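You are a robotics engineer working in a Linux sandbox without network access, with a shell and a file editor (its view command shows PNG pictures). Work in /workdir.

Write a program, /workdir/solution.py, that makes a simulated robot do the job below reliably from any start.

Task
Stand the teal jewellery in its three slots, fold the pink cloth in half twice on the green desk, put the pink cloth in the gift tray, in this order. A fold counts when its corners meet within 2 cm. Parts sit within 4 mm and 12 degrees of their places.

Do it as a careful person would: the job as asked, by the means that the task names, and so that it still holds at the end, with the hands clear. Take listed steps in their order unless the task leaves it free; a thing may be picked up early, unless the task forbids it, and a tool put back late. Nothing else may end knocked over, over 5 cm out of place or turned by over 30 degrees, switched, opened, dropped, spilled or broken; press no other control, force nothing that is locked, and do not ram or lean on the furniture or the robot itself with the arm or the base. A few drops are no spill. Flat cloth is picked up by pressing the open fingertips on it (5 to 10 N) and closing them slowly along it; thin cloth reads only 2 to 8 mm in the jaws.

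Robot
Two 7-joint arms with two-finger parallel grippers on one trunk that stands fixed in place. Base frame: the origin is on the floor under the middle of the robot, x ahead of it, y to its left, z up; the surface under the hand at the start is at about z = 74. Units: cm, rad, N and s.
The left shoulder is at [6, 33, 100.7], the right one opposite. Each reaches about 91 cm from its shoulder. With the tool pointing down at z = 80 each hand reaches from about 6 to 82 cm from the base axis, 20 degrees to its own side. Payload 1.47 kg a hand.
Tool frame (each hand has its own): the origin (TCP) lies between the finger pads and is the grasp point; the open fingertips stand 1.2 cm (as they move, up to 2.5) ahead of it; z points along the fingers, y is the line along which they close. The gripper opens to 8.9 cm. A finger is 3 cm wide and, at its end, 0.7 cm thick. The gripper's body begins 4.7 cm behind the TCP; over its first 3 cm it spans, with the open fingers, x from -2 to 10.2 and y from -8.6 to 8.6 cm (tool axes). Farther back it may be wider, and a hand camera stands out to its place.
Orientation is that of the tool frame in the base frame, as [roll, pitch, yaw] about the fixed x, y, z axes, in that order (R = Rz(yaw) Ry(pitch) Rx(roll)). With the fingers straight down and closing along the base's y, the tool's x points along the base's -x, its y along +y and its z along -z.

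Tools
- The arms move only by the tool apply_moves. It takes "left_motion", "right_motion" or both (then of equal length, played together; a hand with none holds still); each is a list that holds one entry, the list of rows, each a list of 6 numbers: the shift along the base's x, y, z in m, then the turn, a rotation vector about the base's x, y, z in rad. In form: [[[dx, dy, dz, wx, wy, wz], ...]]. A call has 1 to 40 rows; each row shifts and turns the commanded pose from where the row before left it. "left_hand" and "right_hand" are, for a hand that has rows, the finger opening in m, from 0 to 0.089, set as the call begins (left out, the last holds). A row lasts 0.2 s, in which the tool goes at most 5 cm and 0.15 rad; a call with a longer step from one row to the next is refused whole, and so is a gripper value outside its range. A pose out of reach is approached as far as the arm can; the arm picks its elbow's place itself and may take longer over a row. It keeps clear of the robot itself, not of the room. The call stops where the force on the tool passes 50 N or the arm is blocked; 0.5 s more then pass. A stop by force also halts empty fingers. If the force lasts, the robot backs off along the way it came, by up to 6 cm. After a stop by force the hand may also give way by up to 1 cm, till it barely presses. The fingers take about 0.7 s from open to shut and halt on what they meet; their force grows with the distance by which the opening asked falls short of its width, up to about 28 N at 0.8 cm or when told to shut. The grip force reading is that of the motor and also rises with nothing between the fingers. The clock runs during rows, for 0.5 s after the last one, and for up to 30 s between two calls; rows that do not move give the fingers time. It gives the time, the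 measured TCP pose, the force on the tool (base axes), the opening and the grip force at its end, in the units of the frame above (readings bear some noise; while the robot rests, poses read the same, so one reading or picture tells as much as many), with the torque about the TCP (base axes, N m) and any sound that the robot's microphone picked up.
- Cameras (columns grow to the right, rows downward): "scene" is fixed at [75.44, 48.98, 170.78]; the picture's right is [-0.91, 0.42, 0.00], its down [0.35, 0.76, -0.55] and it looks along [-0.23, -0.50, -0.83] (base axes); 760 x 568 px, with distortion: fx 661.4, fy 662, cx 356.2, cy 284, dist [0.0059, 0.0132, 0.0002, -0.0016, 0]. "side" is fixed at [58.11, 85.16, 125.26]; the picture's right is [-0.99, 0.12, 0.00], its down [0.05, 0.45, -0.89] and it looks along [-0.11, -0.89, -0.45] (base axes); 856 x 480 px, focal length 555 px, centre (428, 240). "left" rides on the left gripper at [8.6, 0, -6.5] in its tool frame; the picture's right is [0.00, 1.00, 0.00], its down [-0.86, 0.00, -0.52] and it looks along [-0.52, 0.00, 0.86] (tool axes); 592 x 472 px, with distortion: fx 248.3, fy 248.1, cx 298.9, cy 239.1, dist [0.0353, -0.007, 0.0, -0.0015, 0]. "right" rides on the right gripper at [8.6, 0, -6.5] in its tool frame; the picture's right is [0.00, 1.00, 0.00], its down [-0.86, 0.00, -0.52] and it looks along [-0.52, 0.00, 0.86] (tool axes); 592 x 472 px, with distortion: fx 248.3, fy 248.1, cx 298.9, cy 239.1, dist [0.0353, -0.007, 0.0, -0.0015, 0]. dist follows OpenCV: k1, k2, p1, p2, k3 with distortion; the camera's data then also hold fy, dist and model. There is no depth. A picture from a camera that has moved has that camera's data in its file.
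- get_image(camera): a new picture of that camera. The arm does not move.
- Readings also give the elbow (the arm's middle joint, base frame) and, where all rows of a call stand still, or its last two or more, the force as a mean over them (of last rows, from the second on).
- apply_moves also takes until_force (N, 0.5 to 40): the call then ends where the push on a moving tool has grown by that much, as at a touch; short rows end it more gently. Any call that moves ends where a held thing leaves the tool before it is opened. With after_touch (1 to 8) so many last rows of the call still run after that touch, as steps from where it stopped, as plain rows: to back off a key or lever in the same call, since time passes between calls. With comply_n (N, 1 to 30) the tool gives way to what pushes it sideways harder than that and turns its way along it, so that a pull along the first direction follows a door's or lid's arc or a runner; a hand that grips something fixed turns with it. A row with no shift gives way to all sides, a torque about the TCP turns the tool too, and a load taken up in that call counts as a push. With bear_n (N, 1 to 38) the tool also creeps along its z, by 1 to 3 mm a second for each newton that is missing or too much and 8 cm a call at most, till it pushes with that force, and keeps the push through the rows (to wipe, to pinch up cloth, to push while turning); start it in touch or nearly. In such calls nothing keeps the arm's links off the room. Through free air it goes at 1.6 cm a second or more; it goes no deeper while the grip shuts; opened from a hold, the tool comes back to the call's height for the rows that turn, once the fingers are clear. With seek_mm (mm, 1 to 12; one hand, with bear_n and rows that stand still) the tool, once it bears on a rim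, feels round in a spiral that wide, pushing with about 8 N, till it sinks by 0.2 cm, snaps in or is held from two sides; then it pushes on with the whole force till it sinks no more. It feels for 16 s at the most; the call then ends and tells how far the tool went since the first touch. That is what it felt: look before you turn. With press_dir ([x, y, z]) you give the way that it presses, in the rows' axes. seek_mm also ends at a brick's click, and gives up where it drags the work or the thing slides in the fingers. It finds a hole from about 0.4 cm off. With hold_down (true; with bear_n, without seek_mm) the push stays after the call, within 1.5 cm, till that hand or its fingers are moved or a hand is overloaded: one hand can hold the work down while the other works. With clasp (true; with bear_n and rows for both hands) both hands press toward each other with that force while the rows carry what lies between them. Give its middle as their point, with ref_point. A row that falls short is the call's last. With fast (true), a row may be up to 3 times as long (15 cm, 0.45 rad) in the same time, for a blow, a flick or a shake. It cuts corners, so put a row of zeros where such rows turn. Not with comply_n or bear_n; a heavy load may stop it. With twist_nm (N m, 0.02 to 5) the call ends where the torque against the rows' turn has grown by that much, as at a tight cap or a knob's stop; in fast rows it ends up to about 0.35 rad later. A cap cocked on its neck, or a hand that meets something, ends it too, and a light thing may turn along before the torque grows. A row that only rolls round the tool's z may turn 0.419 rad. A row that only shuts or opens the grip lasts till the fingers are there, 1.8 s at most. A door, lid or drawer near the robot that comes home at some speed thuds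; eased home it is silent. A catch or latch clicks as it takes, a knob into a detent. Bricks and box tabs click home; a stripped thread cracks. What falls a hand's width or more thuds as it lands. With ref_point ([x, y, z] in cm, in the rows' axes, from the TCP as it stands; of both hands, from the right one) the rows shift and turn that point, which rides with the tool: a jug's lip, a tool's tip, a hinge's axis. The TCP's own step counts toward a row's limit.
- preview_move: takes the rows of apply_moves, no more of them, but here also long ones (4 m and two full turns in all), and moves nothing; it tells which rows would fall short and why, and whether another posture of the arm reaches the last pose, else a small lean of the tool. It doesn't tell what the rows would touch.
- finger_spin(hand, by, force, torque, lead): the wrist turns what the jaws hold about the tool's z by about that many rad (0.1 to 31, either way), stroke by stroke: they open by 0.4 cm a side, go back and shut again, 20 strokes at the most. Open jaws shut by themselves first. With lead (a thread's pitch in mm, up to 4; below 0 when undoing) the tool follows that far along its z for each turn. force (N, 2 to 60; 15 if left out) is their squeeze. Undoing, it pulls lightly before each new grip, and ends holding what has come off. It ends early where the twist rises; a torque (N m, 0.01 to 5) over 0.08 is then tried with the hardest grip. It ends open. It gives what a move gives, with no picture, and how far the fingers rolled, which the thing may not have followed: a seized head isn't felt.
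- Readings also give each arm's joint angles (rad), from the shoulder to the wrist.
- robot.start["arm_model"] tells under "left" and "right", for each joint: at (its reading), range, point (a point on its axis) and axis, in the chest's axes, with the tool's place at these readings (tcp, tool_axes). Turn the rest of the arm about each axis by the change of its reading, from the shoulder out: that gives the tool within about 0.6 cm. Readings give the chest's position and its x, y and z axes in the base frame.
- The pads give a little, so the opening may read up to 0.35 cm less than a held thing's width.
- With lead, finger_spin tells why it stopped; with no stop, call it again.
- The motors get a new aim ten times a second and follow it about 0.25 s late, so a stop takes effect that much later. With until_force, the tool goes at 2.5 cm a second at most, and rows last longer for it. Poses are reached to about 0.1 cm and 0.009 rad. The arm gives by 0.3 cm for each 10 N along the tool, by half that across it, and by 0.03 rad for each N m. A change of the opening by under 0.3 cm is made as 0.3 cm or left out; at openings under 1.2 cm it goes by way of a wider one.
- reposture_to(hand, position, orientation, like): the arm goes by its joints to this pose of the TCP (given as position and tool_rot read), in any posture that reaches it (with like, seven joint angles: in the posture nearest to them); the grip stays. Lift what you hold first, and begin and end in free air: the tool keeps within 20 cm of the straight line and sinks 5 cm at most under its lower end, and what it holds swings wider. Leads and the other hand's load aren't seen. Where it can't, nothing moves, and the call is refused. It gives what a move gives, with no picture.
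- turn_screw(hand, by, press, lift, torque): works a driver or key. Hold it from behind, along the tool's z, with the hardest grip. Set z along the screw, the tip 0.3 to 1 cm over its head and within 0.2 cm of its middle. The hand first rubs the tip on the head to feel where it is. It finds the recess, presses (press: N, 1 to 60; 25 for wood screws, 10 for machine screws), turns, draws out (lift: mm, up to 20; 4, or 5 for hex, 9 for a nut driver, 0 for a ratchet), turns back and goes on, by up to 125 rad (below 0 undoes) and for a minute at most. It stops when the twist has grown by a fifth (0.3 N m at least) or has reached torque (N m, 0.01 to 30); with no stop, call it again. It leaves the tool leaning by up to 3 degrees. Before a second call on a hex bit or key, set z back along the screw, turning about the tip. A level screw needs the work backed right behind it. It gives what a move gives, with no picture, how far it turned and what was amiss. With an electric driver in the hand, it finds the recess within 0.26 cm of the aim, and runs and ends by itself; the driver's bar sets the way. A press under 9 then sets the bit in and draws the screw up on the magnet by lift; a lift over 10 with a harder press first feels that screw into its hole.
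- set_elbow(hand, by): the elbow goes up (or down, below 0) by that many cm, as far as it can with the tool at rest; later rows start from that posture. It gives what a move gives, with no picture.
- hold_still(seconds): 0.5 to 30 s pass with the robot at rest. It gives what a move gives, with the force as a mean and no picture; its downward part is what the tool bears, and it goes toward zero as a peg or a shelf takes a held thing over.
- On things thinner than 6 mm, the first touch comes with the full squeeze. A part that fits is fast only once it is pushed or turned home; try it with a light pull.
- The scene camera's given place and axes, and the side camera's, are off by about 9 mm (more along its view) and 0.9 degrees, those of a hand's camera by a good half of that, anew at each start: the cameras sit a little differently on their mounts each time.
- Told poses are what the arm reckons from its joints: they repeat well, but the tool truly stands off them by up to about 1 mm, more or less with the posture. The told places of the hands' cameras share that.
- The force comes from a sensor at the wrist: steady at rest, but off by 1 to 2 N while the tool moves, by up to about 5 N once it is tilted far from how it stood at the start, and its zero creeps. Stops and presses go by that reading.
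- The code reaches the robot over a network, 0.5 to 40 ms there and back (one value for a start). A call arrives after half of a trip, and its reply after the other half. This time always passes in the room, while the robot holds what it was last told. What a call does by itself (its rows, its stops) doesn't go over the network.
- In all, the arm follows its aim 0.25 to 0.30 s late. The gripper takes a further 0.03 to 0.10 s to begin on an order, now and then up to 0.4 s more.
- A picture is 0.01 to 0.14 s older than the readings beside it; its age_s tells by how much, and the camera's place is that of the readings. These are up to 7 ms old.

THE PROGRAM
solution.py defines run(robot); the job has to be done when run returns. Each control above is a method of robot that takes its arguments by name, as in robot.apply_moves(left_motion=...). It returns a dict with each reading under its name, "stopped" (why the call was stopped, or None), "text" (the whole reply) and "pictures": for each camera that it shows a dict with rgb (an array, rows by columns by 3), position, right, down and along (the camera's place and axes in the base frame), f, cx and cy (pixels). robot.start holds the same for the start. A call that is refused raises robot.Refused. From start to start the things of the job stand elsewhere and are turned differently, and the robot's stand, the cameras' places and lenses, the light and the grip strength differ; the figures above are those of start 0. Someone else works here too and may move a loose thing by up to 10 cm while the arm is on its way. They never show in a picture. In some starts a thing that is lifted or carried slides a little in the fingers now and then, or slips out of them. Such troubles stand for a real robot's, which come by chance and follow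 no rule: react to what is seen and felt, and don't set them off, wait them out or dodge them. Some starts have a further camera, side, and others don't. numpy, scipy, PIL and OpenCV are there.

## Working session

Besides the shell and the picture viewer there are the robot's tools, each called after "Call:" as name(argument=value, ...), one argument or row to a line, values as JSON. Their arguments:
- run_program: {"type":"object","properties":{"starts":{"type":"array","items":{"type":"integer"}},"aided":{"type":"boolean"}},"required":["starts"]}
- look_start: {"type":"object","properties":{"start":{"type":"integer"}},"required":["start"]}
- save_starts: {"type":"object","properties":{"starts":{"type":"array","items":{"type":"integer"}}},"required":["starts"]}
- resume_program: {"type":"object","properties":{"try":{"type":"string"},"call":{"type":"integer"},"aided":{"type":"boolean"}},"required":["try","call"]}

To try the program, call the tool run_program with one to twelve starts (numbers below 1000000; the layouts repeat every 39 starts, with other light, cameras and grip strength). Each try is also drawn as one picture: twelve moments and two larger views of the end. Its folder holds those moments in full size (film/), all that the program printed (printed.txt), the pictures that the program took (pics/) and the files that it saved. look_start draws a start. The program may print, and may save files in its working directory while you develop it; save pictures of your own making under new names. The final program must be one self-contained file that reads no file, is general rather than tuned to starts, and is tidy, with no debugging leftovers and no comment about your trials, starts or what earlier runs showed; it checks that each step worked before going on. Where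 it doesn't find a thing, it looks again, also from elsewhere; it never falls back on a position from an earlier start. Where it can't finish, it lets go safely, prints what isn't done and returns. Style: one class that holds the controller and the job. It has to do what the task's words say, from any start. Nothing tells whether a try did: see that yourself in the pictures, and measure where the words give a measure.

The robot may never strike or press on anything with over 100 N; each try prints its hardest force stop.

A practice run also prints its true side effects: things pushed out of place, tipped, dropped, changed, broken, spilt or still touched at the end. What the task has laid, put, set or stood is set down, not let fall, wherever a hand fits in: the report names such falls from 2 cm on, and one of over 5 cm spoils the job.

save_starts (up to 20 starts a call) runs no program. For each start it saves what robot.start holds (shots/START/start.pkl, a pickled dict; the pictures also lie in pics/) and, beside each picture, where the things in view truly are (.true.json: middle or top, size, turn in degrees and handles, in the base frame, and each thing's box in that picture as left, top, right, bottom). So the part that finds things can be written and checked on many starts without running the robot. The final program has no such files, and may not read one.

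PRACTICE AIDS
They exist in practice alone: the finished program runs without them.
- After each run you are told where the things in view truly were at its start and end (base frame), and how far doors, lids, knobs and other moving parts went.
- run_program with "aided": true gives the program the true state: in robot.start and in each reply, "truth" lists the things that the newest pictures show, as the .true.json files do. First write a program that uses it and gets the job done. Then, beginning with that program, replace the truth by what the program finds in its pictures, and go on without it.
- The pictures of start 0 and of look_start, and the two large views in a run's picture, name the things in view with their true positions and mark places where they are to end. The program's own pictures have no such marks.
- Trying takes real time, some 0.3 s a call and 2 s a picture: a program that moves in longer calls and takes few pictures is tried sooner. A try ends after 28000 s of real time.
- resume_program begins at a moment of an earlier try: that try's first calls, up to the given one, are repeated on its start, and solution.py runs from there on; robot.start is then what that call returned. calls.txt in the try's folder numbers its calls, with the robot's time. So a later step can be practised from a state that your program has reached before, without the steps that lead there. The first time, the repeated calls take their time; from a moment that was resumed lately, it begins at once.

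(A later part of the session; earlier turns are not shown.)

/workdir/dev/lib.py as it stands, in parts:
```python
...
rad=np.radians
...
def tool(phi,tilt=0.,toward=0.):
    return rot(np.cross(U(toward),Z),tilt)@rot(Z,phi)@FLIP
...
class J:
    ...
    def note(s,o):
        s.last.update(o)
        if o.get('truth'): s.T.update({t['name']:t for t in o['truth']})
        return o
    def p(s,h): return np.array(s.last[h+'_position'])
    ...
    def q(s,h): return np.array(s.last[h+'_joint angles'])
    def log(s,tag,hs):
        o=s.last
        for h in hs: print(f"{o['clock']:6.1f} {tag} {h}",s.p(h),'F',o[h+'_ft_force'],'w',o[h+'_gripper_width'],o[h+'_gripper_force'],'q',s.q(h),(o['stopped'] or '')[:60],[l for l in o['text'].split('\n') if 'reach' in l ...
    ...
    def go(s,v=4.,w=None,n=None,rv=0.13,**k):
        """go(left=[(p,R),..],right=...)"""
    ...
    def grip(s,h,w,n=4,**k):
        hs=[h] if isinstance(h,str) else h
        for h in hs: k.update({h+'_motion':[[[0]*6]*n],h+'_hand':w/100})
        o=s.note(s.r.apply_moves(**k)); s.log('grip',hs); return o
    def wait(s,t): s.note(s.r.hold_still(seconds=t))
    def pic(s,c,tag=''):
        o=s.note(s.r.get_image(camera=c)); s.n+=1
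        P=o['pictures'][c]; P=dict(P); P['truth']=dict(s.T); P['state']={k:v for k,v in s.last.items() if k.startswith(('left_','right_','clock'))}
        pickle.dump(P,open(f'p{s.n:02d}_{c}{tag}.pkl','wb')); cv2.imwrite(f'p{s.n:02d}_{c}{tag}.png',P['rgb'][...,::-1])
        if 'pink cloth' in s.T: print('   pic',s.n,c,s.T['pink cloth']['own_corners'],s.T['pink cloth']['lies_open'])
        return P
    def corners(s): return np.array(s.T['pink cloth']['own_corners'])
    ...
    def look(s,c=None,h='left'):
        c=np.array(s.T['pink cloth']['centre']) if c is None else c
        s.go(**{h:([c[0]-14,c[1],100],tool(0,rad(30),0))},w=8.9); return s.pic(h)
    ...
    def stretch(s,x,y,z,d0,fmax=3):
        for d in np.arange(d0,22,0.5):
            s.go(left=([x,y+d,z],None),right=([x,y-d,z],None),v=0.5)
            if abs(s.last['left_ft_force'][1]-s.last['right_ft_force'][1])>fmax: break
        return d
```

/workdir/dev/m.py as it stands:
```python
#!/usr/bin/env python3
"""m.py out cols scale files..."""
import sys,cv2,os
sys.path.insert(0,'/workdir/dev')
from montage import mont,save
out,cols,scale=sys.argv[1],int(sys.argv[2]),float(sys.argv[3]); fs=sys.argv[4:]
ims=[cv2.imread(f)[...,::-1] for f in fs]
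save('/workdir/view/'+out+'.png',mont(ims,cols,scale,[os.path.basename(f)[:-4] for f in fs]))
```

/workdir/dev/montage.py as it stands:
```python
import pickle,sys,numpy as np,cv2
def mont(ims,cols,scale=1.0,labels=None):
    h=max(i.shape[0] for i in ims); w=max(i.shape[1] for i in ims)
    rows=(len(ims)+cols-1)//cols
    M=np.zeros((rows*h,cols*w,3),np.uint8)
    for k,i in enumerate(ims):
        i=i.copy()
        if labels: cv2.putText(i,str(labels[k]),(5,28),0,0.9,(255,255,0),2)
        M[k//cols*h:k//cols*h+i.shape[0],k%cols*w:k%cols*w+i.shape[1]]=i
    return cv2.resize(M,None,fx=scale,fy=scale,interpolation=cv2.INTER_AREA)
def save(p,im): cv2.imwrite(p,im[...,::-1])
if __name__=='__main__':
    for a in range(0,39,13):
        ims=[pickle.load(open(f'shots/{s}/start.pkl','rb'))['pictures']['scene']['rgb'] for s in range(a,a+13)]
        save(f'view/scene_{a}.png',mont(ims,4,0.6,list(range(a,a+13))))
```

Call:
resume_program(
  try="009_start0",
  call=92,
  aided=true,
)

```text
start 0: the program ran to its end; ended at 166 s after 12 calls; force stops 0; side effects: none; picture: runs/010_start0/film.png
truly, at the start (base frame, cm): blue gift tray middle [65.7, -37.5, 75.4], turned -33.0 degrees; teal resin bangle middle [47.2, 20.8, 78.2], turned 95.0 degrees; teal resin ring middle [47.8, 13.4, 76.5], turned 95.0 degrees; teal resin pendant middle [48.3, 8.1, 76.7], turned 95.0 degrees; pink cloth middle [68.1, 21.7, 75.5], its own corners [[70.0, 11.8, 74.1], [63.8, 19.8, 74.2], [74.2, 33.5, 74.4], [70.9, 28.4, 74.6]], 25% lying open; green desk top [64.9, -6.2, 74.0], turned -90.0 degrees; gift tray top [63.7, -40.6, 74.4], turned -33.0 degrees; jewellery rest middle [47.6, 15.5, 75.0], turned -85.0 degrees
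truly, at the end (base frame, cm): blue gift tray middle [65.7, -37.5, 75.4], turned -33.0 degrees; teal resin bangle middle [47.2, 20.8, 78.2], turned 95.0 degrees; teal resin ring middle [47.8, 13.4, 76.5], turned 95.0 degrees; teal resin pendant middle [48.3, 8.1, 76.7], turned 95.0 degrees; pink cloth middle [65.4, 5.4, 74.5], its own corners [[53.8, -7.7, 74.1], [78.3, -3.9, 74.1], [79.6, 19.6, 74.2], [53.8, 18.7, 75.5]], 80% lying open; green desk top [64.9, -6.2, 74.0], turned -90.0 degrees; gift tray top [63.7, -40.6, 74.4], turned -33.0 degrees; jewellery rest middle [47.6, 15.5, 75.0], turned -85.0 degrees
 147.4 grip left [ 71.98  16.41 110.  ] F [-0.2, -3.2, -0.6] w 0.23 6.3 q [ 0.42  0.49 -0.22  1.12  0.02  1.2   0.24]  []
 147.4 grip right [ 72.04  -6.48 110.1 ] F [-0.1, 2.2, 0.1] w 0.21 3.5 q [ 0.3   0.71  0.29  0.76 -0.35  1.38  0.5 ]  []
 150.0 go left [ 78.99  17.21 105.92] F [-0.5, -0.2, -1.4] w 0.23 6.3 q [ 0.34  0.53 -0.16  1.32  0.07  0.68  0.01]  []
 150.0 go right [ 78.95  -5.1  106.  ] F [-0.2, -0.6, 0.4] w 0.21 3.6 q [ 0.15  0.72  0.38  1.03 -0.35  0.83  0.18]  []
   pic 1 side [[81.0, -5.7, 103.1], [82.3, -3.4, 77.1], [84.0, 23.9, 82.8], [78.8, 17.2, 104.6]] 0.17
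 158.3 go left [55.12 16.98 77.59] F [0.3, -0.3, -0.1] w 0.23 5.7 q [ 0.47  0.45 -0.16  2.05  0.13  0.65  0.22]  []
 158.3 go right [55.13 -5.05 77.54] F [-0.4, -0.3, 1.8] w 0.21 4.1 q [ 0.21  0.6   0.34  1.84 -0.28  0.74  0.7 ]  []
   pic 2 scene [[54.9, -6.0, 74.3], [78.3, -4.0, 74.1], [79.5, 19.6, 74.2], [54.1, 17.0, 76.6]] 0.76
 160.2 grip left [55.12 16.97 77.59] F [0.3, -0.2, -0.2] w 4.03 0.1 q [ 0.47  0.45 -0.16  2.05  0.13  0.65  0.22]  []
 160.2 grip right [55.13 -5.05 77.53] F [-0.5, -0.4, 0.8] w 4.0 0.1 q [ 0.22  0.6   0.33  1.83 -0.28  0.76  0.7 ]  []
 162.1 go left [54.97 17.   89.95] F [0.3, -0.1, 0.2] w 4.03 0.0 q [ 0.48  0.22 -0.18  1.97  0.06  0.95  0.27]  []
 162.1 go right [54.99 -4.94 89.96] F [-0.1, -0.9, 0.1] w 4.0 0.1 q [ 0.19  0.4   0.39  1.75 -0.18  1.03  0.64]  []
 164.4 go right [ 44.86 -30.04 103.02] F [0.0, -0.5, 0.7] w 8.89 0.0 q [-0.15 -0.31  0.2   2.17  0.07  1.27  0.02]  []
 166.0 go left [ 53.99   5.97 100.06] F [0.2, 0.3, -0.4] w 8.84 0.0 q [ 0.67 -0.02 -0.08  2.13 -0.48  0.64  0.92]  []
   pic 3 left [[53.8, -7.7, 74.1], [78.3, -3.9, 74.1], [79.6, 19.6, 74.2], [53.8, 18.7, 75.5]] 0.8
   pic 4 scene [[53.8, -7.7, 74.1], [78.3, -3.9, 74.1], [79.6, 19.6, 74.2], [53.8, 18.7, 75.5]] 0.8
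```

```bash
cd /workdir/runs/010_start0; /workdir/dev/top.py t 1 1 p03_left.pkl; /workdir/dev/m.py a 3 0.7 ../../view/t.png p0[1-2]*.png
```

```text
(no output)
```

View /workdir/view/a.png

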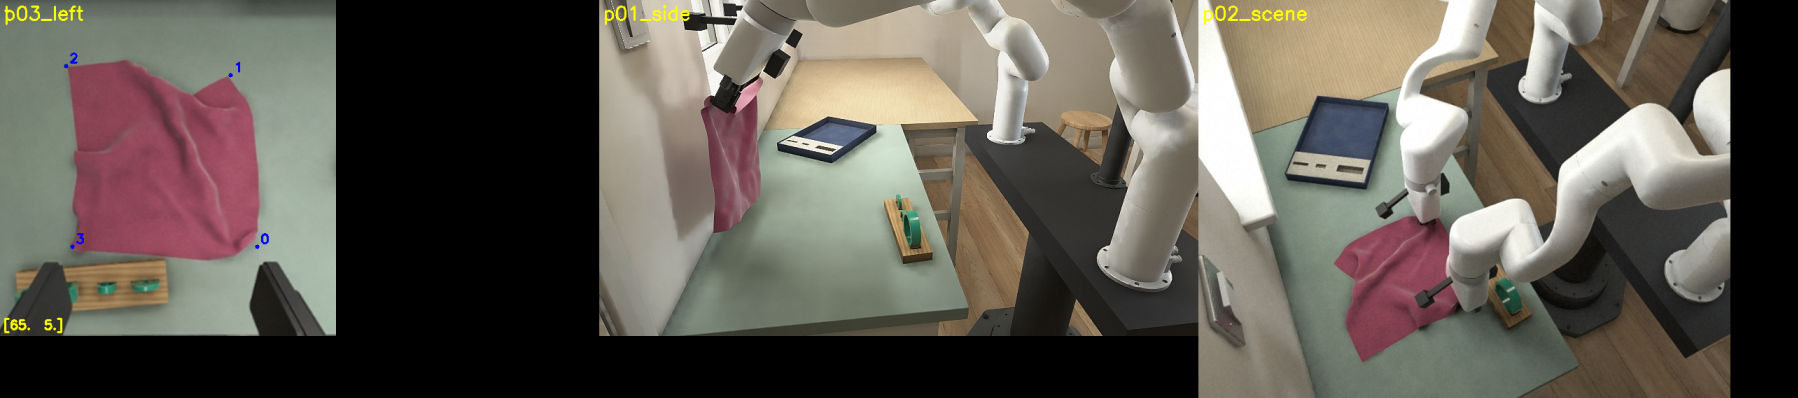

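```bash
cd /workdir; cat >> dev/lib.py <<'E'
    def pinch(s,h,xy,phi,w=4,f=7,tilt=0,mid=0.6):
        """tilt about the closing line; the low edge of the tips lands on xy"""
        R=tool(phi,abs(tilt),phi if tilt>=0 else phi+np.pi)
        off=R@[-1.5*np.sign(tilt)*min(1,abs(tilt)/0.2),0,2.5]
        c=np.r_[xy[:2],74]-off
        s.go(**{h:[(c+[0,0,7],R),(c+[0,0,1],R)]},w=w)
        s.go(**{h:(c-[0,0,1.5],R)},v=0.5,until_force=2)
        s.note(s.r.apply_moves(**{h+'_motion':[[[0]*6]*3]},bear_n=f,press_dir=[0,0,-1])); s.log('bear',[h])
        s.grip(h,mid,n=3,bear_n=f,press_dir=[0,0,-1])
        if mid: s.grip(h,0,n=3)
E
cat > solution.py <<'E'
import sys; sys.path.insert(0,'/workdir/dev')
from lib import *
def run(robot):
    j=J(robot); j.pic('scene'); C=j.corners()
    T=lambda a,t:tool(rad(a),rad(t),rad(a))
    j.go(left=([55,25,95],tool(0)))
    j.pinch('right',C[1]+[-2,1.5,0],rad(20),w=3,tilt=rad(25))
    j.pic('right')
    j.pinch('left',C[2]+[-1.2,-2.2,0],rad(0),w=3,tilt=rad(25))
    j.pic('left')
    j.go(left=(j.p('left')+[-3,0,10],None),right=(j.p('right')+[-3,0,10],None),v=2)
    j.pic('left');j.pic('right')
    j.go(left=([72,16,110],T(0,25)),right=([72,-6,110],T(0,25)),v=2)
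    j.stretch(72,5,110,11.5)
    j.pic('side'); j.pic('scene')
E
```

```text
(no output)
```

Call:
resume_program(
  try="010_start0",
  call=104,
  aided=true,
)

```text
start 0: the program ran to its end; ended at 196 s after 21 calls; force stops 0; side effects: gt cloth is still touched; picture: runs/011_start0/film.png
truly, at the start (base frame, cm): blue gift tray middle [65.7, -37.5, 75.4], turned -33.0 degrees; teal resin bangle middle [47.2, 20.8, 78.2], turned 95.0 degrees; teal resin ring middle [47.8, 13.4, 76.5], turned 95.0 degrees; teal resin pendant middle [48.3, 8.1, 76.7], turned 95.0 degrees; pink cloth middle [68.1, 21.7, 75.5], its own corners [[70.0, 11.8, 74.1], [63.8, 19.8, 74.2], [74.2, 33.5, 74.4], [70.9, 28.4, 74.6]], 25% lying open; green desk top [64.9, -6.2, 74.0], turned -90.0 degrees; gift tray top [63.7, -40.6, 74.4], turned -33.0 degrees; jewellery rest middle [47.6, 15.5, 75.0], turned -85.0 degrees
truly, at the end (base frame, cm): blue gift tray middle [65.7, -37.5, 75.4], turned -33.0 degrees; teal resin bangle middle [47.2, 20.8, 78.2], turned 95.0 degrees; teal resin ring middle [47.8, 13.4, 76.5], turned 95.0 degrees; teal resin pendant middle [48.3, 8.1, 76.7], turned 95.0 degrees; pink cloth middle [70.2, 5.8, 95.2], its own corners [[70.6, -6.7, 80.1], [72.9, -5.8, 106.1], [73.0, 16.3, 107.2], [69.2, 20.6, 83.2]], 12% lying open; green desk top [64.9, -6.2, 74.0], turned -90.0 degrees; gift tray top [63.7, -40.6, 74.4], turned -33.0 degrees; jewellery rest middle [47.6, 15.5, 75.0], turned -85.0 degrees
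73.3 go right [76.66 -2.22 77.05] F [-0.4, -0.7, 0.8] w 2.96 0.0 q [ 0.29  1.06  0.19  1.17 -0.35  0.51  0.27] stopped in row 4 (right hand): the force on the tool changed []
 174.5 bear right [76.78 -2.18 77.02] F [-0.7, -1.4, 6.2] w 2.96 0.2 q [ 0.29  1.06  0.19  1.17 -0.35  0.5   0.27]  []
 180.5 grip right [76.81 -2.07 77.01] F [-0.5, -0.2, 7.2] w 0.44 0.0 q [ 0.29  1.06  0.19  1.18 -0.35  0.49  0.27]  []
 181.8 grip right [76.8  -2.06 77.  ] F [-1.5, -0.1, 6.9] w 0.16 27.5 q [ 0.28  1.06  0.2   1.17 -0.35  0.5   0.26]  []
   pic 2 right [[53.2, -8.2, 74.1], [78.0, -2.9, 74.1], [79.6, 19.7, 74.2], [53.8, 18.7, 75.5]] 0.81
 184.2 go left [78.66 17.44 77.95] F [0.0, -0.5, -0.9] w 2.99 0.1 q [ 0.39  0.94 -0.21  1.38  0.11  0.42  0.21]  []
 185.7 go left [78.72 17.36 76.89] F [-0.3, 0.0, -0.5] w 2.99 0.0 q [ 0.38  0.96 -0.21  1.37  0.11  0.41  0.21] stopped in row 4 (left hand): the force on the tool changed  []
 186.8 bear left [78.89 17.31 76.85] F [-1.4, 0.1, 6.2] w 2.99 0.4 q [ 0.38  0.96 -0.2   1.36  0.11  0.4   0.21]  []
 188.8 grip left [78.94 17.23 76.87] F [0.5, -0.7, 6.5] w 0.47 0.9 q [ 0.38  0.96 -0.2   1.36  0.11  0.4   0.21]  []
 190.1 grip left [78.92 17.27 76.85] F [0.0, -0.3, 6.9] w 0.16 27.6 q [ 0.38  0.96 -0.2   1.37  0.11  0.39  0.21]  []
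   pic 3 left [[53.4, -8.3, 74.3], [78.0, -2.9, 74.1], [79.9, 17.3, 74.0], [53.2, 18.9, 75.4]] 0.8
 192.1 go left [75.72 17.44 86.15] F [-0.7, -0.1, -0.8] w 0.16 27.8 q [ 0.43  0.69 -0.24  1.54  0.07  0.5   0.22]  []
 192.1 go right [73.81 -2.12 86.99] F [-0.3, -0.4, 0.8] w 0.16 27.8 q [ 0.27  0.78  0.23  1.37 -0.32  0.58  0.27]  []
   pic 4 left [[53.8, -8.2, 74.1], [74.7, -1.5, 83.1], [76.7, 17.4, 83.2], [53.7, 19.1, 75.5]] 0.72
   pic 5 right [[53.8, -8.2, 74.1], [74.7, -1.5, 83.1], [76.7, 17.4, 83.2], [53.7, 19.1, 75.5]] 0.72
 195.4 go left [ 71.93  15.91 109.82] F [0.1, -0.5, -0.5] w 0.16 28.0 q [ 0.49  0.41 -0.27  1.29 -0.01  1.03  0.27]  []
 195.4 go right [ 72.01  -5.98 110.01] F [-0.2, 0.4, 0.6] w 0.16 27.8 q [ 0.37  0.59  0.13  0.99 -0.28  1.18  0.52]  []
 196.4 go left [ 72.    16.33 110.07] F [-0.1, -2.9, -0.8] w 0.16 27.6 q [ 0.48  0.41 -0.27  1.29  0.    1.03  0.26]  []
 196.4 go right [ 71.97  -6.28 110.02] F [-0.6, 2.5, 0.3] w 0.16 28.2 q [ 0.36  0.57  0.14  1.02 -0.28  1.17  0.51]  []
   pic 6 side [[70.6, -6.7, 80.1], [72.9, -5.8, 106.1], [73.0, 16.3, 107.2], [69.0, 20.6, 83.2]] 0.13
   pic 7 scene [[70.6, -6.7, 80.1], [72.9, -5.8, 106.1], [73.0, 16.3, 107.2], [69.2, 20.6, 83.2]] 0.12
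```

```bash
cd /workdir/runs/011_start0; head -14 printed.txt | cut -c1-110;  /workdir/dev/m.py a 3 0.6  p0[2-7]*.png
```

```text
   pic 1 scene [[53.8, -7.7, 74.1], [78.3, -3.9, 74.1], [79.6, 19.6, 74.2], [53.8, 18.7, 75.5]] 0.8
 167.8 go left [55.03 25.01 94.92] F [0.0, -0.6, -0.1] w 8.84 0.0 q [ 0.44  0.11 -0.29  1.97  0.04  1.07  0.13
 171.9 go right [76.61 -2.27 77.99] F [-0.6, -0.5, 0.5] w 2.96 0.1 q [ 0.28  1.03  0.2   1.18 -0.35  0.52  0.2
 173.3 go right [76.66 -2.22 77.05] F [-0.4, -0.7, 0.8] w 2.96 0.0 q [ 0.29  1.06  0.19  1.17 -0.35  0.51  0.2
 174.5 bear right [76.78 -2.18 77.02] F [-0.7, -1.4, 6.2] w 2.96 0.2 q [ 0.29  1.06  0.19  1.17 -0.35  0.5   0
 180.5 grip right [76.81 -2.07 77.01] F [-0.5, -0.2, 7.2] w 0.44 0.0 q [ 0.29  1.06  0.19  1.18 -0.35  0.49  0
 181.8 grip right [76.8  -2.06 77.  ] F [-1.5, -0.1, 6.9] w 0.16 27.5 q [ 0.28  1.06  0.2   1.17 -0.35  0.5   
   pic 2 right [[53.2, -8.2, 74.1], [78.0, -2.9, 74.1], [79.6, 19.7, 74.2], [53.8, 18.7, 75.5]] 0.81
 184.2 go left [78.66 17.44 77.95] F [0.0, -0.5, -0.9] w 2.99 0.1 q [ 0.39  0.94 -0.21  1.38  0.11  0.42  0.21
 185.7 go left [78.72 17.36 76.89] F [-0.3, 0.0, -0.5] w 2.99 0.0 q [ 0.38  0.96 -0.21  1.37  0.11  0.41  0.21
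 186.8 bear left [78.89 17.31 76.85] F [-1.4, 0.1, 6.2] w 2.99 0.4 q [ 0.38  0.96 -0.2   1.36  0.11  0.4   0.2
 188.8 grip left [78.94 17.23 76.87] F [0.5, -0.7, 6.5] w 0.47 0.9 q [ 0.38  0.96 -0.2   1.36  0.11  0.4   0.2
 190.1 grip left [78.92 17.27 76.85] F [0.0, -0.3, 6.9] w 0.16 27.6 q [ 0.38  0.96 -0.2   1.37  0.11  0.39  0.
   pic 3 left [[53.4, -8.3, 74.3], [78.0, -2.9, 74.1], [79.9, 17.3, 74.0], [53.2, 18.9, 75.4]] 0.8
```

View /workdir/view/a.png

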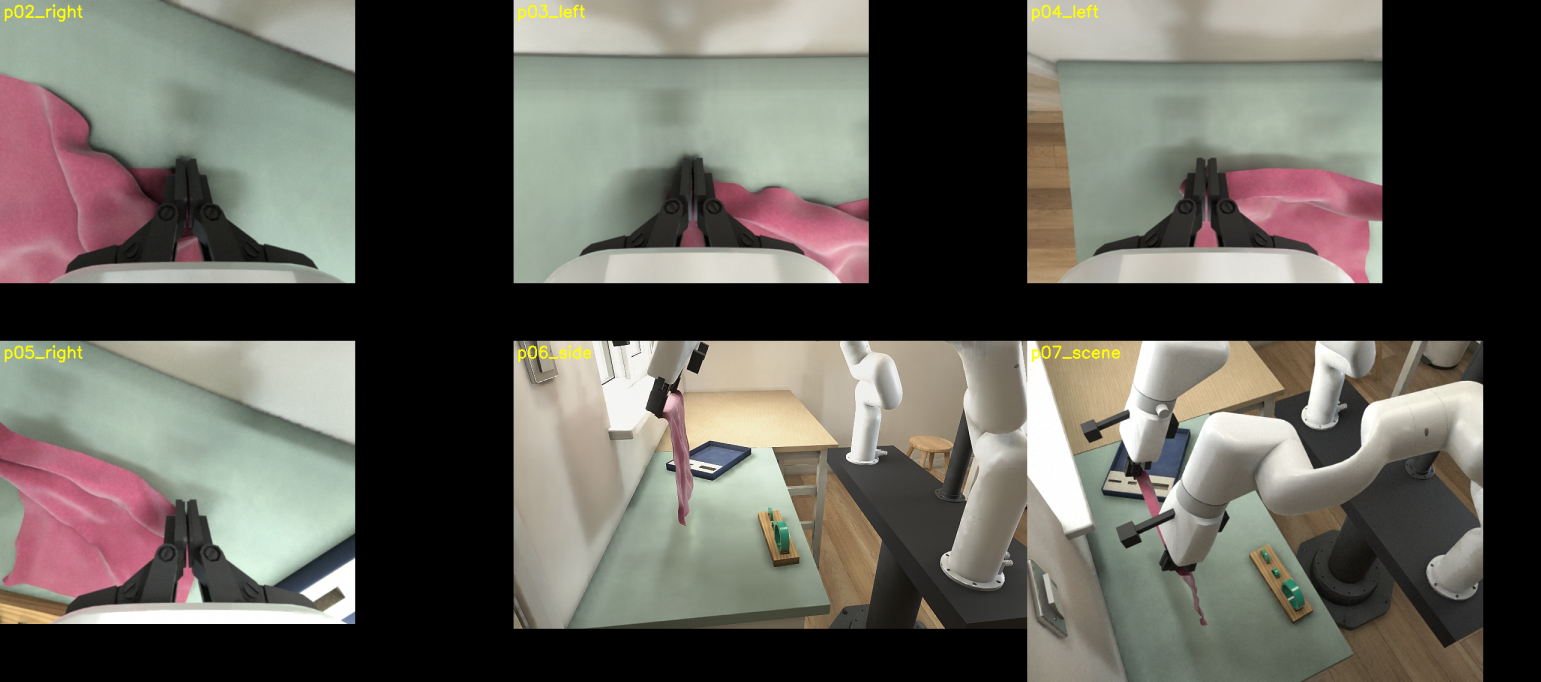

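```bash
cd /workdir; cat >> dev/lib.py <<'E'
    def tipat(s,xy,phi,tilt=0,z=74):
        R=tool(phi,abs(tilt),phi if tilt>=0 else phi+np.pi)
        return np.r_[xy[:2],z]-R@[-1.5*np.sign(tilt)*min(1,abs(tilt)/0.2),0,2.5],R
    def slide(s,moves,f=3):
        """moves: hand -> (xy,phi,tilt,shift)"""
        for h,(xy,phi,tilt,d) in moves.items():
            c,R=s.tipat(xy,phi,tilt)
            s.go(**{h:[(c+[0,0,7],R),(c+[0,0,1],R)]},w=0)
            s.go(**{h:(c-[0,0,1.5],R)},v=0.5,until_force=2)
        s.note(s.r.apply_moves(**{h+'_motion':[[[0]*6]*3] for h in moves},bear_n=f,press_dir=[0,0,-1])); s.log('bear',moves)
        s.go(**{h:(s.p(h)+np.r_[m[3],0],None) for h,m in moves.items()},v=0.5,bear_n=f,press_dir=[0,0,-1])
        s.go(**{h:(s.p(h)+[0,0,8],None) for h in moves})
    def both_look(s,c=None):
        s.go(right=([45,-25,100],tool(0)),w=8.9); return s.look(c)
E
cat > solution.py <<'E'
import sys; sys.path.insert(0,'/workdir/dev')
from lib import *
def run(robot):
    j=J(robot)
    T=lambda a,t:tool(rad(a),rad(t),rad(a))
    j.go(left=([80,16.2,105],T(0,35)),right=([80,-6.2,105],T(0,35)),v=2)
    j.wait(1)
    j.go(left=[([80,16.2,102],T(0,35)),([59,16.2,78.5],T(0,15)),([55,16.2,77.3],T(0,10))],right=[([80,-6.2,102],T(0,35)),([59,-6.2,78.5],T(0,15)),([55,-6.2,77.3],T(0,10))],v=1.5)
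    j.grip(['left','right'],3)
    j.go(left=([55,16.2,90],None),right=([55,-6.2,90],None),v=2)
    j.both_look(np.array([68,6])); C=j.corners()
    j.go(left=([55,25,95],tool(0)))
    j.slide({'right':(C[0]+[-1.5,1.5,0],0,rad(25),[1,-1.5]),'left':(C[3]+[-1.5,-1.5,0],0,rad(25),[1,1.5])})
    j.both_look(np.array([68,6]))
E
```

```text
(no output)
```

Call:
resume_program(
  try="011_start0",
  call=125,
  aided=true,
)

```text
start 0: the program ran to its end; ended at 234 s after 19 calls; force stops 0; side effects: none; picture: runs/012_start0/film.png
truly, at the start (base frame, cm): blue gift tray middle [65.7, -37.5, 75.4], turned -33.0 degrees; teal resin bangle middle [47.2, 20.8, 78.2], turned 95.0 degrees; teal resin ring middle [47.8, 13.4, 76.5], turned 95.0 degrees; teal resin pendant middle [48.3, 8.1, 76.7], turned 95.0 degrees; pink cloth middle [68.1, 21.7, 75.5], its own corners [[70.0, 11.8, 74.1], [63.8, 19.8, 74.2], [74.2, 33.5, 74.4], [70.9, 28.4, 74.6]], 25% lying open; green desk top [64.9, -6.2, 74.0], turned -90.0 degrees; gift tray top [63.7, -40.6, 74.4], turned -33.0 degrees; jewellery rest middle [47.6, 15.5, 75.0], turned -85.0 degrees
truly, at the end (base frame, cm): blue gift tray middle [65.7, -37.5, 75.4], turned -33.0 degrees; teal resin bangle middle [47.2, 20.8, 78.2], turned 95.0 degrees; teal resin ring middle [47.8, 13.4, 76.5], turned 95.0 degrees; teal resin pendant middle [48.3, 8.1, 76.7], turned 95.0 degrees; pink cloth middle [65.0, 6.4, 74.2], its own corners [[79.2, -7.6, 75.2], [57.0, -6.5, 74.3], [56.4, 19.8, 75.0], [75.0, 20.4, 74.2]], 83% lying open; green desk top [64.9, -6.2, 74.0], turned -90.0 degrees; gift tray top [63.7, -40.6, 74.4], turned -33.0 degrees; jewellery rest middle [47.6, 15.5, 75.0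], turned -85.0 degrees
, -0.2, -0.1] w 2.96 0.1 q [ 0.56  0.4  -0.21  2.2   0.06  0.38  0.31]  []
 207.3 grip right [55.21 -6.31 77.29] F [0.0, -0.7, 0.5] w 2.96 0.0 q [ 0.35  0.51  0.16  2.02 -0.35  0.49  0.79]  []
 210.1 go left [55.   16.18 90.  ] F [0.1, 0.1, -0.2] w 2.96 0.1 q [ 0.59  0.14 -0.25  2.13 -0.04  0.72  0.37]  []
 210.1 go right [54.97 -6.12 89.95] F [-0.5, -0.6, 0.7] w 2.96 0.1 q [ 0.31  0.27  0.23  1.96 -0.22  0.79  0.68]  []
 211.8 go right [ 44.94 -25.08 100.01] F [-0.3, -0.1, 0.6] w 8.89 0.1 q [ 0.11 -0.27  0.08  2.22  0.02  1.18  0.18]  []
 213.2 go left [53.96  6.03 99.98] F [-0.3, -0.2, -1.0] w 8.89 0.1 q [ 0.74 -0.02 -0.15  2.13 -0.49  0.64  0.93]  []
   pic 1 left [[78.5, -6.7, 75.1], [56.3, -7.6, 74.3], [55.3, 18.9, 75.0], [73.8, 20.5, 74.6]] 0.78
 214.8 go left [55.02 24.93 95.08] F [0.2, 0.0, 0.0] w 8.89 0.2 q [ 0.5   0.11 -0.35  1.97  0.05  1.07  0.12]  []
 218.8 go right [77.4  -5.29 77.97] F [-0.3, -0.2, 0.8] w 0.0 23.0 q [ 0.38  1.03  0.03  1.16 -0.34  0.58  0.64]  []
 220.2 go right [77.31 -5.25 76.99] F [0.0, -0.5, 1.4] w 0.0 22.9 q [ 0.39  1.04  0.01  1.17 -0.34  0.56  0.65] stopped in row 4 (right hand): the force on the tool changed []
 222.5 go left [72.57 19.08 77.86] F [-0.2, 0.2, -0.6] w 0.0 22.8 q [ 0.44  0.75 -0.24  1.73  0.16  0.26  0.15]  []
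 223.9 go left [72.68 19.   76.92] F [-0.4, -0.1, -0.1] w 0.0 22.4 q [ 0.44  0.77 -0.24  1.72  0.15  0.24  0.16] stopped in row 4 (left hand): the force on the tool changed  []
 225.1 bear right [77.32 -5.21 76.98] F [-1.3, -0.6, 3.5] w 0.0 22.6 q [ 0.39  1.04  0.01  1.17 -0.34  0.55  0.65]  []
 225.1 bear left [72.73 18.96 76.9 ] F [-1.1, 0.0, 4.2] w 0.0 23.0 q [ 0.44  0.78 -0.24  1.72  0.15  0.24  0.16]  []
 226.5 go right [78.25 -6.6  76.96] F [-0.5, 1.4, 2.5] w 0.0 22.6 q [ 0.36  1.06  0.03  1.14 -0.33  0.56  0.61]  []
 226.5 go left [73.72 20.28 76.91] F [-0.7, -2.0, 3.8] w 0.0 22.8 q [ 0.4   0.79 -0.22  1.69  0.16  0.25  0.13]  []
 227.6 go right [77.74 -6.8  82.9 ] F [-1.8, 1.5, -13.0] w 0.0 23.4 q [ 0.35  0.95  0.06  1.13 -0.3   0.71  0.56]  []
 227.6 go left [73.67 20.54 84.56] F [-0.4, -0.2, -0.8] w 0.0 22.5 q [ 0.43  0.64 -0.26  1.7   0.13  0.39  0.14]  []
 231.2 go right [ 45.5  -24.78 101.72] F [0.1, -0.5, 0.9] w 8.89 0.1 q [ 0.12 -0.29  0.08  2.2   0.02  1.18  0.19]  []
 233.5 go left [54.01  5.97 99.93] F [-0.2, 0.0, -0.9] w 8.89 0.0 q [ 1.04 -0.02 -0.45  2.13 -0.5   0.64  0.93]  []
   pic 2 left [[79.2, -7.6, 75.2], [57.0, -6.5, 74.3], [56.4, 19.8, 75.0], [75.0, 20.4, 74.2]] 0.83
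```

```bash
cd /workdir/runs/012_start0; /workdir/dev/top.py a 2 1 p0*_left.pkl
```

```text
(no output)
```

View /workdir/view/a.png

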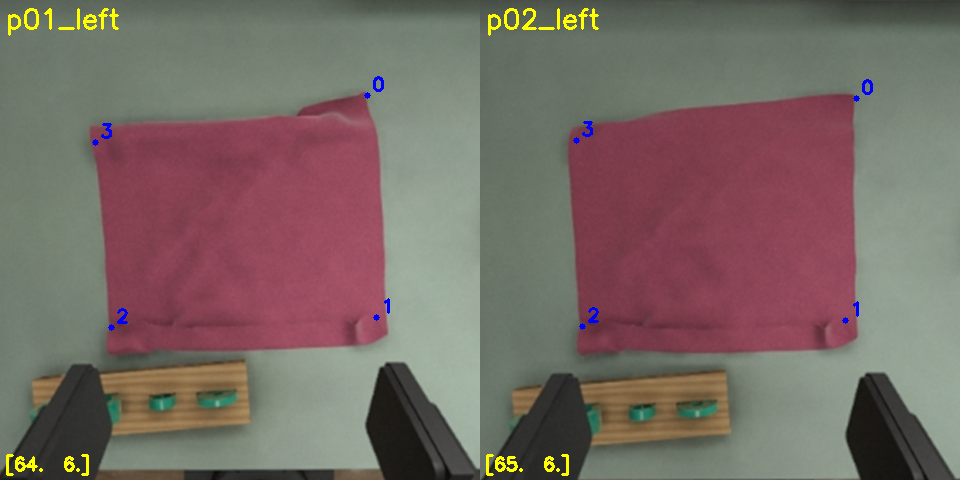

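```bash
cd /workdir; cat > solution.py <<'E'
import sys; sys.path.insert(0,'/workdir/dev')
from lib import *
def run(robot):
    j=J(robot)
    T=lambda a,t:tool(rad(a),rad(t),rad(a))
    def P(x,z,t): return ([x,26.2,z],T(0,t)),([x,3.8,z],T(0,t))
    def path(L,**k):
        Q=[P(*a) for a in L]; j.go(left=[q[0] for q in Q],right=[q[1] for q in Q],**k)
    path([(60,114,15),(53.5,114,15),(53.5,106,15)],v=2); j.wait(1); j.pic('side')
    path([(60,100,25),(77,81,35),(81,77.2,40)],v=1.5); j.pic('side')
    j.grip(['left','right'],3)
    path([(76,88,35),(65,95,25)],v=2)
    j.both_look(np.array([68,15]))
E
```

```text
(no output)
```

Call:
resume_program(
  try="011_start0",
  call=125,
  aided=true,
)

```text
start 0: the program ran to its end; ended at 218 s after 10 calls; force stops 0; side effects: none; picture: runs/013_start0/film.png
truly, at the start (base frame, cm): blue gift tray middle [65.7, -37.5, 75.4], turned -33.0 degrees; teal resin bangle middle [47.2, 20.8, 78.2], turned 95.0 degrees; teal resin ring middle [47.8, 13.4, 76.5], turned 95.0 degrees; teal resin pendant middle [48.3, 8.1, 76.7], turned 95.0 degrees; pink cloth middle [68.1, 21.7, 75.5], its own corners [[70.0, 11.8, 74.1], [63.8, 19.8, 74.2], [74.2, 33.5, 74.4], [70.9, 28.4, 74.6]], 25% lying open; green desk top [64.9, -6.2, 74.0], turned -90.0 degrees; gift tray top [63.7, -40.6, 74.4], turned -33.0 degrees; jewellery rest middle [47.6, 15.5, 75.0], turned -85.0 degrees
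truly, at the end (base frame, cm): blue gift tray middle [65.7, -37.5, 75.4], turned -33.0 degrees; teal resin bangle middle [47.2, 20.8, 78.2], turned 95.0 degrees; teal resin ring middle [47.8, 13.4, 76.5], turned 95.0 degrees; teal resin pendant middle [48.3, 8.1, 76.7], turned 95.0 degrees; pink cloth middle [68.8, 14.9, 74.2], its own corners [[54.8, 0.6, 74.1], [83.0, 1.2, 74.1], [83.5, 28.6, 74.3], [55.4, 29.0, 75.3]], 95% lying open; green desk top [64.9, -6.2, 74.0], turned -90.0 degrees; gift tray top [63.7, -40.6, 74.4], turned -33.0 degrees; jewellery rest middle [47.6, 15.5, 75.0], turned -85.0 degrees
 200.5 go left [ 53.53  26.29 105.96] F [0.1, -2.7, -0.3] w 0.16 27.8 q [ 0.43 -0.21 -0.25  2.07 -0.11  1.02  0.23]  []
 200.5 go right [ 53.43   3.68 106.03] F [-0.7, 2.4, 0.8] w 0.16 28.0 q [ 0.56  0.25  0.2   1.53 -0.25  1.17  0.81]  []
   pic 1 side [[51.5, 3.1, 76.5], [53.8, 4.1, 102.0], [54.1, 26.3, 102.9], [49.9, 30.3, 79.4]] 0.13
 208.1 go left [81.03 26.15 77.22] F [-0.3, -2.7, -0.6] w 0.16 27.7 q [ 0.23  0.95 -0.14  1.54  0.13 -0.03  0.05]  []
 208.1 go right [81.09  3.72 77.15] F [-1.1, 1.4, 1.2] w 0.16 27.6 q [ 0.52  1.34 -0.06  0.71 -0.55  0.54  0.92]  []
   pic 2 side [[54.8, 0.6, 74.1], [82.4, 2.5, 74.1], [82.8, 26.1, 74.7], [55.4, 29.0, 75.3]] 0.92
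 209.9 grip left [81.07 26.25 77.2 ] F [-0.4, 0.2, -1.0] w 2.96 0.1 q [ 0.22  0.95 -0.14  1.54  0.13 -0.03  0.05]  []
 209.9 grip right [81.09  3.68 77.13] F [-0.3, -0.9, 0.6] w 2.96 0.0 q [ 0.53  1.35 -0.07  0.7  -0.55  0.55  0.93]  []
 213.4 go left [64.98 26.17 94.97] F [-0.5, -0.3, -0.6] w 2.96 0.1 q [ 0.41  0.17 -0.29  2.06 -0.01  0.48  0.14]  []
 213.4 go right [65.    3.86 94.97] F [-0.4, -0.6, 0.6] w 2.96 0.0 q [ 0.5   0.55  0.15  1.47 -0.45  0.81  0.87]  []
 215.7 go right [ 44.98 -25.07  99.99] F [-0.6, -0.1, 0.6] w 8.89 0.1 q [ 0.15 -0.26  0.04  2.22  0.02  1.18  0.19]  []
 217.6 go left [ 53.98  14.99 100.06] F [-0.5, 0.2, -0.6] w 8.89 0.1 q [ 0.56 -0.17 -0.15  2.31 -0.44  0.56  0.73]  []
   pic 3 left [[54.8, 0.6, 74.1], [83.0, 1.2, 74.1], [83.5, 28.6, 74.3], [55.4, 29.0, 75.3]] 0.95
```

```bash
cd /workdir/runs/013_start0; /workdir/dev/top.py t 1 1 p03_left.pkl; /workdir/dev/m.py a 3 0.7 ../../view/t.png p0[1-2]*.png
```

```text
(no output)
```

View /workdir/view/a.png

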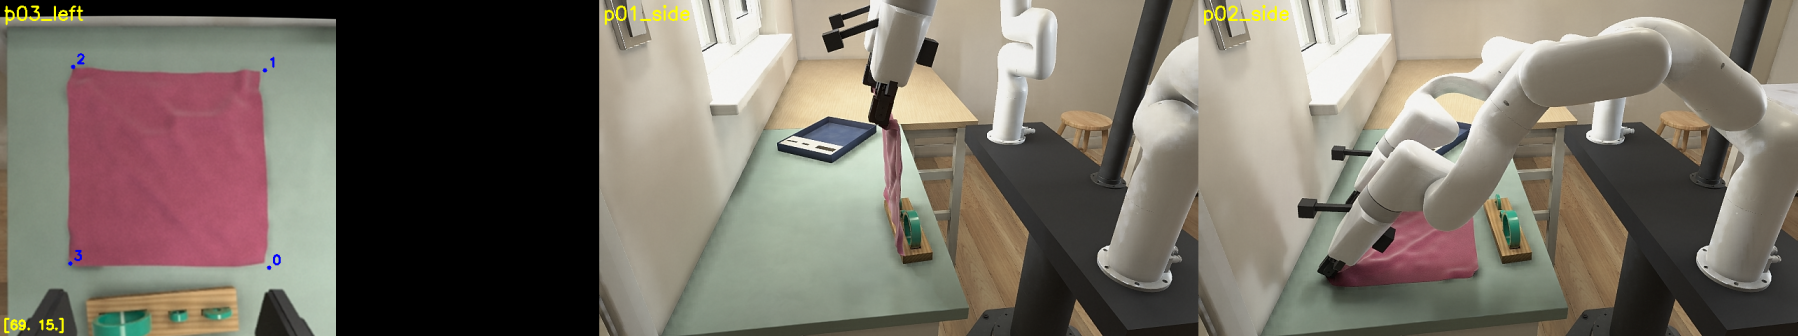

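```bash
cd /workdir; cat > solution.py <<'E'
import sys; sys.path.insert(0,'/workdir/dev')
from lib import *
def run(robot):
    j=J(robot)
    R=tool(rad(-85))
    j.go(left=[([47.9,12,92],R),([47.9,12,76.4],R)],w=8.5)
    j.grip('left',4)
    j.go(left=[([47.9,12,78],R),([45.5,-20,78],tool(rad(-90))),([45.5,-20,76.5],None)],v=2)
    j.grip('left',8.5)
    j.go(left=([45.5,-20,92],None))
    j.go(left=([50,15,100],tool(0)))
    j.look()
E
sed -i 's/    j=J(robot)/    j=J(robot); j.go(right=([40,-45,100],None))/' solution.py
```

```text
(no output)
```

Call:
resume_program(
  try="013_start0",
  call=135,
  aided=true,
)

```text
start 0: the program ran to its end; ended at 239 s after 9 calls; force stops 0; side effects: none; picture: runs/014_start0/film.png
truly, at the start (base frame, cm): blue gift tray middle [65.7, -37.5, 75.4], turned -33.0 degrees; teal resin bangle middle [47.2, 20.8, 78.2], turned 95.0 degrees; teal resin ring middle [47.8, 13.4, 76.5], turned 95.0 degrees; teal resin pendant middle [48.3, 8.1, 76.7], turned 95.0 degrees; pink cloth middle [68.1, 21.7, 75.5], its own corners [[70.0, 11.8, 74.1], [63.8, 19.8, 74.2], [74.2, 33.5, 74.4], [70.9, 28.4, 74.6]], 25% lying open; green desk top [64.9, -6.2, 74.0], turned -90.0 degrees; gift tray top [63.7, -40.6, 74.4], turned -33.0 degrees; jewellery rest middle [47.6, 15.5, 75.0], turned -85.0 degrees
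truly, at the end (base frame, cm): blue gift tray middle [65.7, -37.5, 75.4], turned -33.0 degrees; teal resin bangle middle [45.5, -10.9, 78.2], turned 90.0 degrees; teal resin ring middle [45.5, -18.3, 76.5], turned 90.0 degrees; teal resin pendant middle [45.5, -23.8, 76.7], turned 90.0 degrees; pink cloth middle [68.8, 14.9, 74.2], its own corners [[54.8, 0.6, 74.1], [83.0, 1.2, 74.1], [83.5, 28.6, 74.3], [55.4, 29.0, 75.3]], 95% lying open; green desk top [64.9, -6.2, 74.0], turned -90.0 degrees; gift tray top [63.7, -40.6, 74.4], turned -33.0 degrees; jewellery rest middle [45.4, -16.3, 75.0], turned -90.0 degrees
 219.4 go right [ 39.93 -45.08  99.99] F [-0.6, -1.0, 0.6] w 8.89 0.1 q [-0.04 -0.41 -0.26  2.33 -0.11  1.21 -0.25]  []
 224.7 go left [47.99 11.88 76.56] F [0.5, -0.1, 0.0] w 8.48 0.2 q [ 0.69  0.36 -0.21  2.24  0.14  0.55 -1.11]  []
 226.5 grip left [47.97 11.89 76.53] F [0.7, 0.0, -0.1] w 6.01 27.7 q [ 0.68  0.36 -0.21  2.24  0.14  0.56 -1.11]  []
 230.8 go left [ 45.5  -20.    76.57] F [0.3, -0.9, -0.7] w 6.01 27.6 q [ 0.98  0.9  -0.08  1.3   0.08  0.95 -0.68]  []
 232.4 grip left [ 45.49 -19.97  76.54] F [0.1, -0.3, -0.1] w 8.48 0.1 q [ 0.98  0.9  -0.08  1.3   0.08  0.95 -0.68]  []
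 233.8 go left [ 45.49 -19.97  91.78] F [0.2, -0.3, -0.9] w 8.45 0.1 q [ 0.97  0.73 -0.07  1.13  0.05  1.28 -0.66]  []
 236.9 go left [ 50.06  15.01 100.18] F [0.5, -0.3, 0.4] w 8.48 0.0 q [ 0.82  0.   -0.43  1.94  0.01  1.2   0.38]  []
 239.3 go left [54.81 14.89 99.92] F [-0.5, -0.2, -1.0] w 8.89 0.1 q [ 0.76 -0.14 -0.35  2.27 -0.48  0.57  0.76]  []
   pic 1 left [[54.8, 0.6, 74.1], [83.0, 1.2, 74.1], [83.5, 28.6, 74.3], [55.4, 29.0, 75.3]] 0.95
```

```bash
cd /workdir; cat > solution.py <<'E'
import sys; sys.path.insert(0,'/workdir/dev')
from lib import *
def run(robot):
    j=J(robot); j.pic('scene'); C=j.corners()
    j.go(left=([55,28,95],tool(0)))
    a=C[1][:2]+[-0.9,1.5]; b=C[2][:2]+[-0.9,-1.5]
    j.pinch('left',b,0,w=2,tilt=rad(35)); j.pic('left')
    j.pinch('right',a,0,w=2,tilt=rad(40)); j.pic('right')
    a1=C[0][:2]+[0.9,1.5]; b1=C[3][:2]+[0.9,-1.5]
    L=[];R=[]
    for t,z,tl in ((0.05,2,40),(0.35,10,45),(0.6,10,50),(0.9,2.5,55),(1,0.5,55)):
        L.append(j.tipat(b+(b1-b)*t,0,rad(tl),74+z)); R.append(j.tipat(a+(a1-a)*t,0,rad(tl),74+z))
    j.go(left=L[:2],right=R[:2],v=1.5); j.pic('side')
    j.go(left=L[2:],right=R[2:],v=1.5); j.pic('side')
    j.grip(['left','right'],2.5)
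    j.go(left=[(j.p('left')+[-3,0,1],None),(j.p('left')+[-5,0,12],None)],right=[(j.p('right')+[-3,0,1],None),(j.p('right')+[-5,0,12],None)],v=1.5)
    j.both_look(np.array([64,15]))
E
```

```text
(no output)
```

Call:
resume_program(
  try="014_start0",
  call=144,
  aided=true,
)

```text
start 0: the program ran to its end; ended at 277 s after 23 calls; force stops 0; side effects: none; picture: runs/015_start0/film.png
truly, at the start (base frame, cm): blue gift tray middle [65.7, -37.5, 75.4], turned -33.0 degrees; teal resin bangle middle [47.2, 20.8, 78.2], turned 95.0 degrees; teal resin ring middle [47.8, 13.4, 76.5], turned 95.0 degrees; teal resin pendant middle [48.3, 8.1, 76.7], turned 95.0 degrees; pink cloth middle [68.1, 21.7, 75.5], its own corners [[70.0, 11.8, 74.1], [63.8, 19.8, 74.2], [74.2, 33.5, 74.4], [70.9, 28.4, 74.6]], 25% lying open; green desk top [64.9, -6.2, 74.0], turned -90.0 degrees; gift tray top [63.7, -40.6, 74.4], turned -33.0 degrees; jewellery rest middle [47.6, 15.5, 75.0], turned -85.0 degrees
truly, at the end (base frame, cm): blue gift tray middle [65.7, -37.5, 75.4], turned -33.0 degrees; teal resin bangle middle [45.5, -10.9, 78.2], turned 90.0 degrees; teal resin ring middle [45.5, -18.3, 76.5], turned 90.0 degrees; teal resin pendant middle [45.5, -23.8, 76.7], turned 90.0 degrees; pink cloth middle [63.1, 17.4, 74.6], its own corners [[55.9, 0.7, 74.1], [78.9, 16.0, 74.1], [55.0, 29.5, 74.8], [53.8, 28.8, 74.9]], 57% lying open; green desk top [64.9, -6.2, 74.0], turned -90.0 degrees; gift tray top [63.7, -40.6, 74.4], turned -33.0 degrees; jewellery rest middle [45.4, -16.3, 75.0], turned -90.0 degrees
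w 0.57 0.0 q [ 0.33  1.03 -0.3   1.36  0.6   0.19 -0.3 ]  []
 249.2 grip left [82.65 27.   76.94] F [-1.1, -0.7, 6.4] w 0.16 27.7 q [ 0.34  1.03 -0.3   1.37  0.6   0.18 -0.29]  []
   pic 2 left [[54.9, 0.9, 74.1], [83.2, 1.1, 74.1], [83.7, 26.9, 74.0], [56.3, 29.2, 75.3]] 0.93
 253.7 go right [81.58  2.76 77.84] F [-0.5, -0.5, 0.9] w 1.95 0.1 q [ 0.55  1.32 -0.17  0.74 -0.4   0.51  0.86]  []
 255.1 go right [81.67  2.75 77.09] F [-0.3, -0.6, 1.9] w 1.95 0.1 q [ 0.55  1.35 -0.17  0.72 -0.4   0.51  0.86] stopped in row 4 (right hand): the force on the tool changed []
 256.2 bear right [81.68  2.75 77.06] F [-0.7, -0.8, 5.7] w 2.0 0.4 q [ 0.55  1.34 -0.18  0.73 -0.4   0.49  0.87]  []
 257.8 grip right [81.75  2.73 77.04] F [-0.9, -1.4, 6.4] w 0.47 0.3 q [ 0.55  1.35 -0.17  0.73 -0.4   0.49  0.87]  []
 259.1 grip right [81.76  2.71 77.  ] F [-0.7, -1.6, 6.1] w 0.0 22.3 q [ 0.55  1.34 -0.17  0.74 -0.4   0.48  0.86]  []
   pic 3 right [[54.9, 1.0, 74.1], [83.2, 0.8, 74.1], [83.7, 27.0, 74.0], [56.3, 29.2, 75.3]] 0.94
 262.6 go left [72.75 27.22 86.91] F [-0.5, 0.0, -1.5] w 0.16 27.7 q [ 0.26  0.54 -0.07  1.99  0.65 -0.2  -0.48]  []
 262.6 go right [72.03  2.51 86.2 ] F [-0.5, -0.6, 1.0] w 0.0 22.8 q [ 0.87  0.8  -0.45  1.54 -0.58  0.24  1.18]  []
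   pic 4 side [[55.3, 0.8, 74.1], [83.6, 6.3, 74.1], [74.3, 27.2, 84.2], [56.3, 29.2, 75.3]] 0.77
 267.4 go left [55.04 27.46 77.13] F [-0.7, 0.0, -1.7] w 0.16 27.6 q [-0.1   0.72  0.32  2.6   0.26 -1.15 -0.2 ]  []
 267.4 go right [54.46  2.2  77.11] F [-0.5, -0.5, 0.9] w 0.0 22.4 q [ 1.79  1.19 -1.18  2.17 -0.58 -0.24  1.88]  []
   pic 5 side [[56.0, 0.6, 74.1], [79.1, 15.8, 74.1], [57.0, 27.4, 74.7], [54.3, 28.8, 74.9]] 0.58
 269.2 grip left [55.04 27.46 77.14] F [-0.7, 0.0, -1.6] w 2.44 0.0 q [-0.1   0.72  0.32  2.6   0.26 -1.15 -0.2 ]  []
 269.2 grip right [54.46  2.18 77.11] F [-0.6, -0.4, 1.0] w 2.47 0.0 q [ 1.79  1.19 -1.18  2.17 -0.58 -0.24  1.88]  []
 271.9 go left [50.01 27.56 89.08] F [-0.9, 0.0, -1.6] w 2.44 0.0 q [-0.13  0.07  0.43  2.91  0.37 -0.81 -0.1 ]  []
 271.9 go right [49.5   2.13 89.1 ] F [-0.3, -0.7, 1.4] w 2.47 0.0 q [ 2.09  0.78 -1.41  2.34 -0.73  0.    1.75]  []
 274.9 go right [ 45.06 -24.9  100.08] F [-0.5, -0.5, 0.6] w 8.89 0.1 q [ 2.61  0.34 -2.48  2.21  0.22  1.2   0.01]  []
 276.7 go left [ 49.99  14.98 100.01] F [-0.4, 0.3, -1.2] w 8.89 0.0 q [-0.83 -0.79  1.15  2.38  0.83  0.74 -0.14]  []
   pic 6 left [[55.9, 0.7, 74.1], [78.9, 16.0, 74.1], [55.0, 29.5, 74.8], [53.8, 28.8, 74.9]] 0.57
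```

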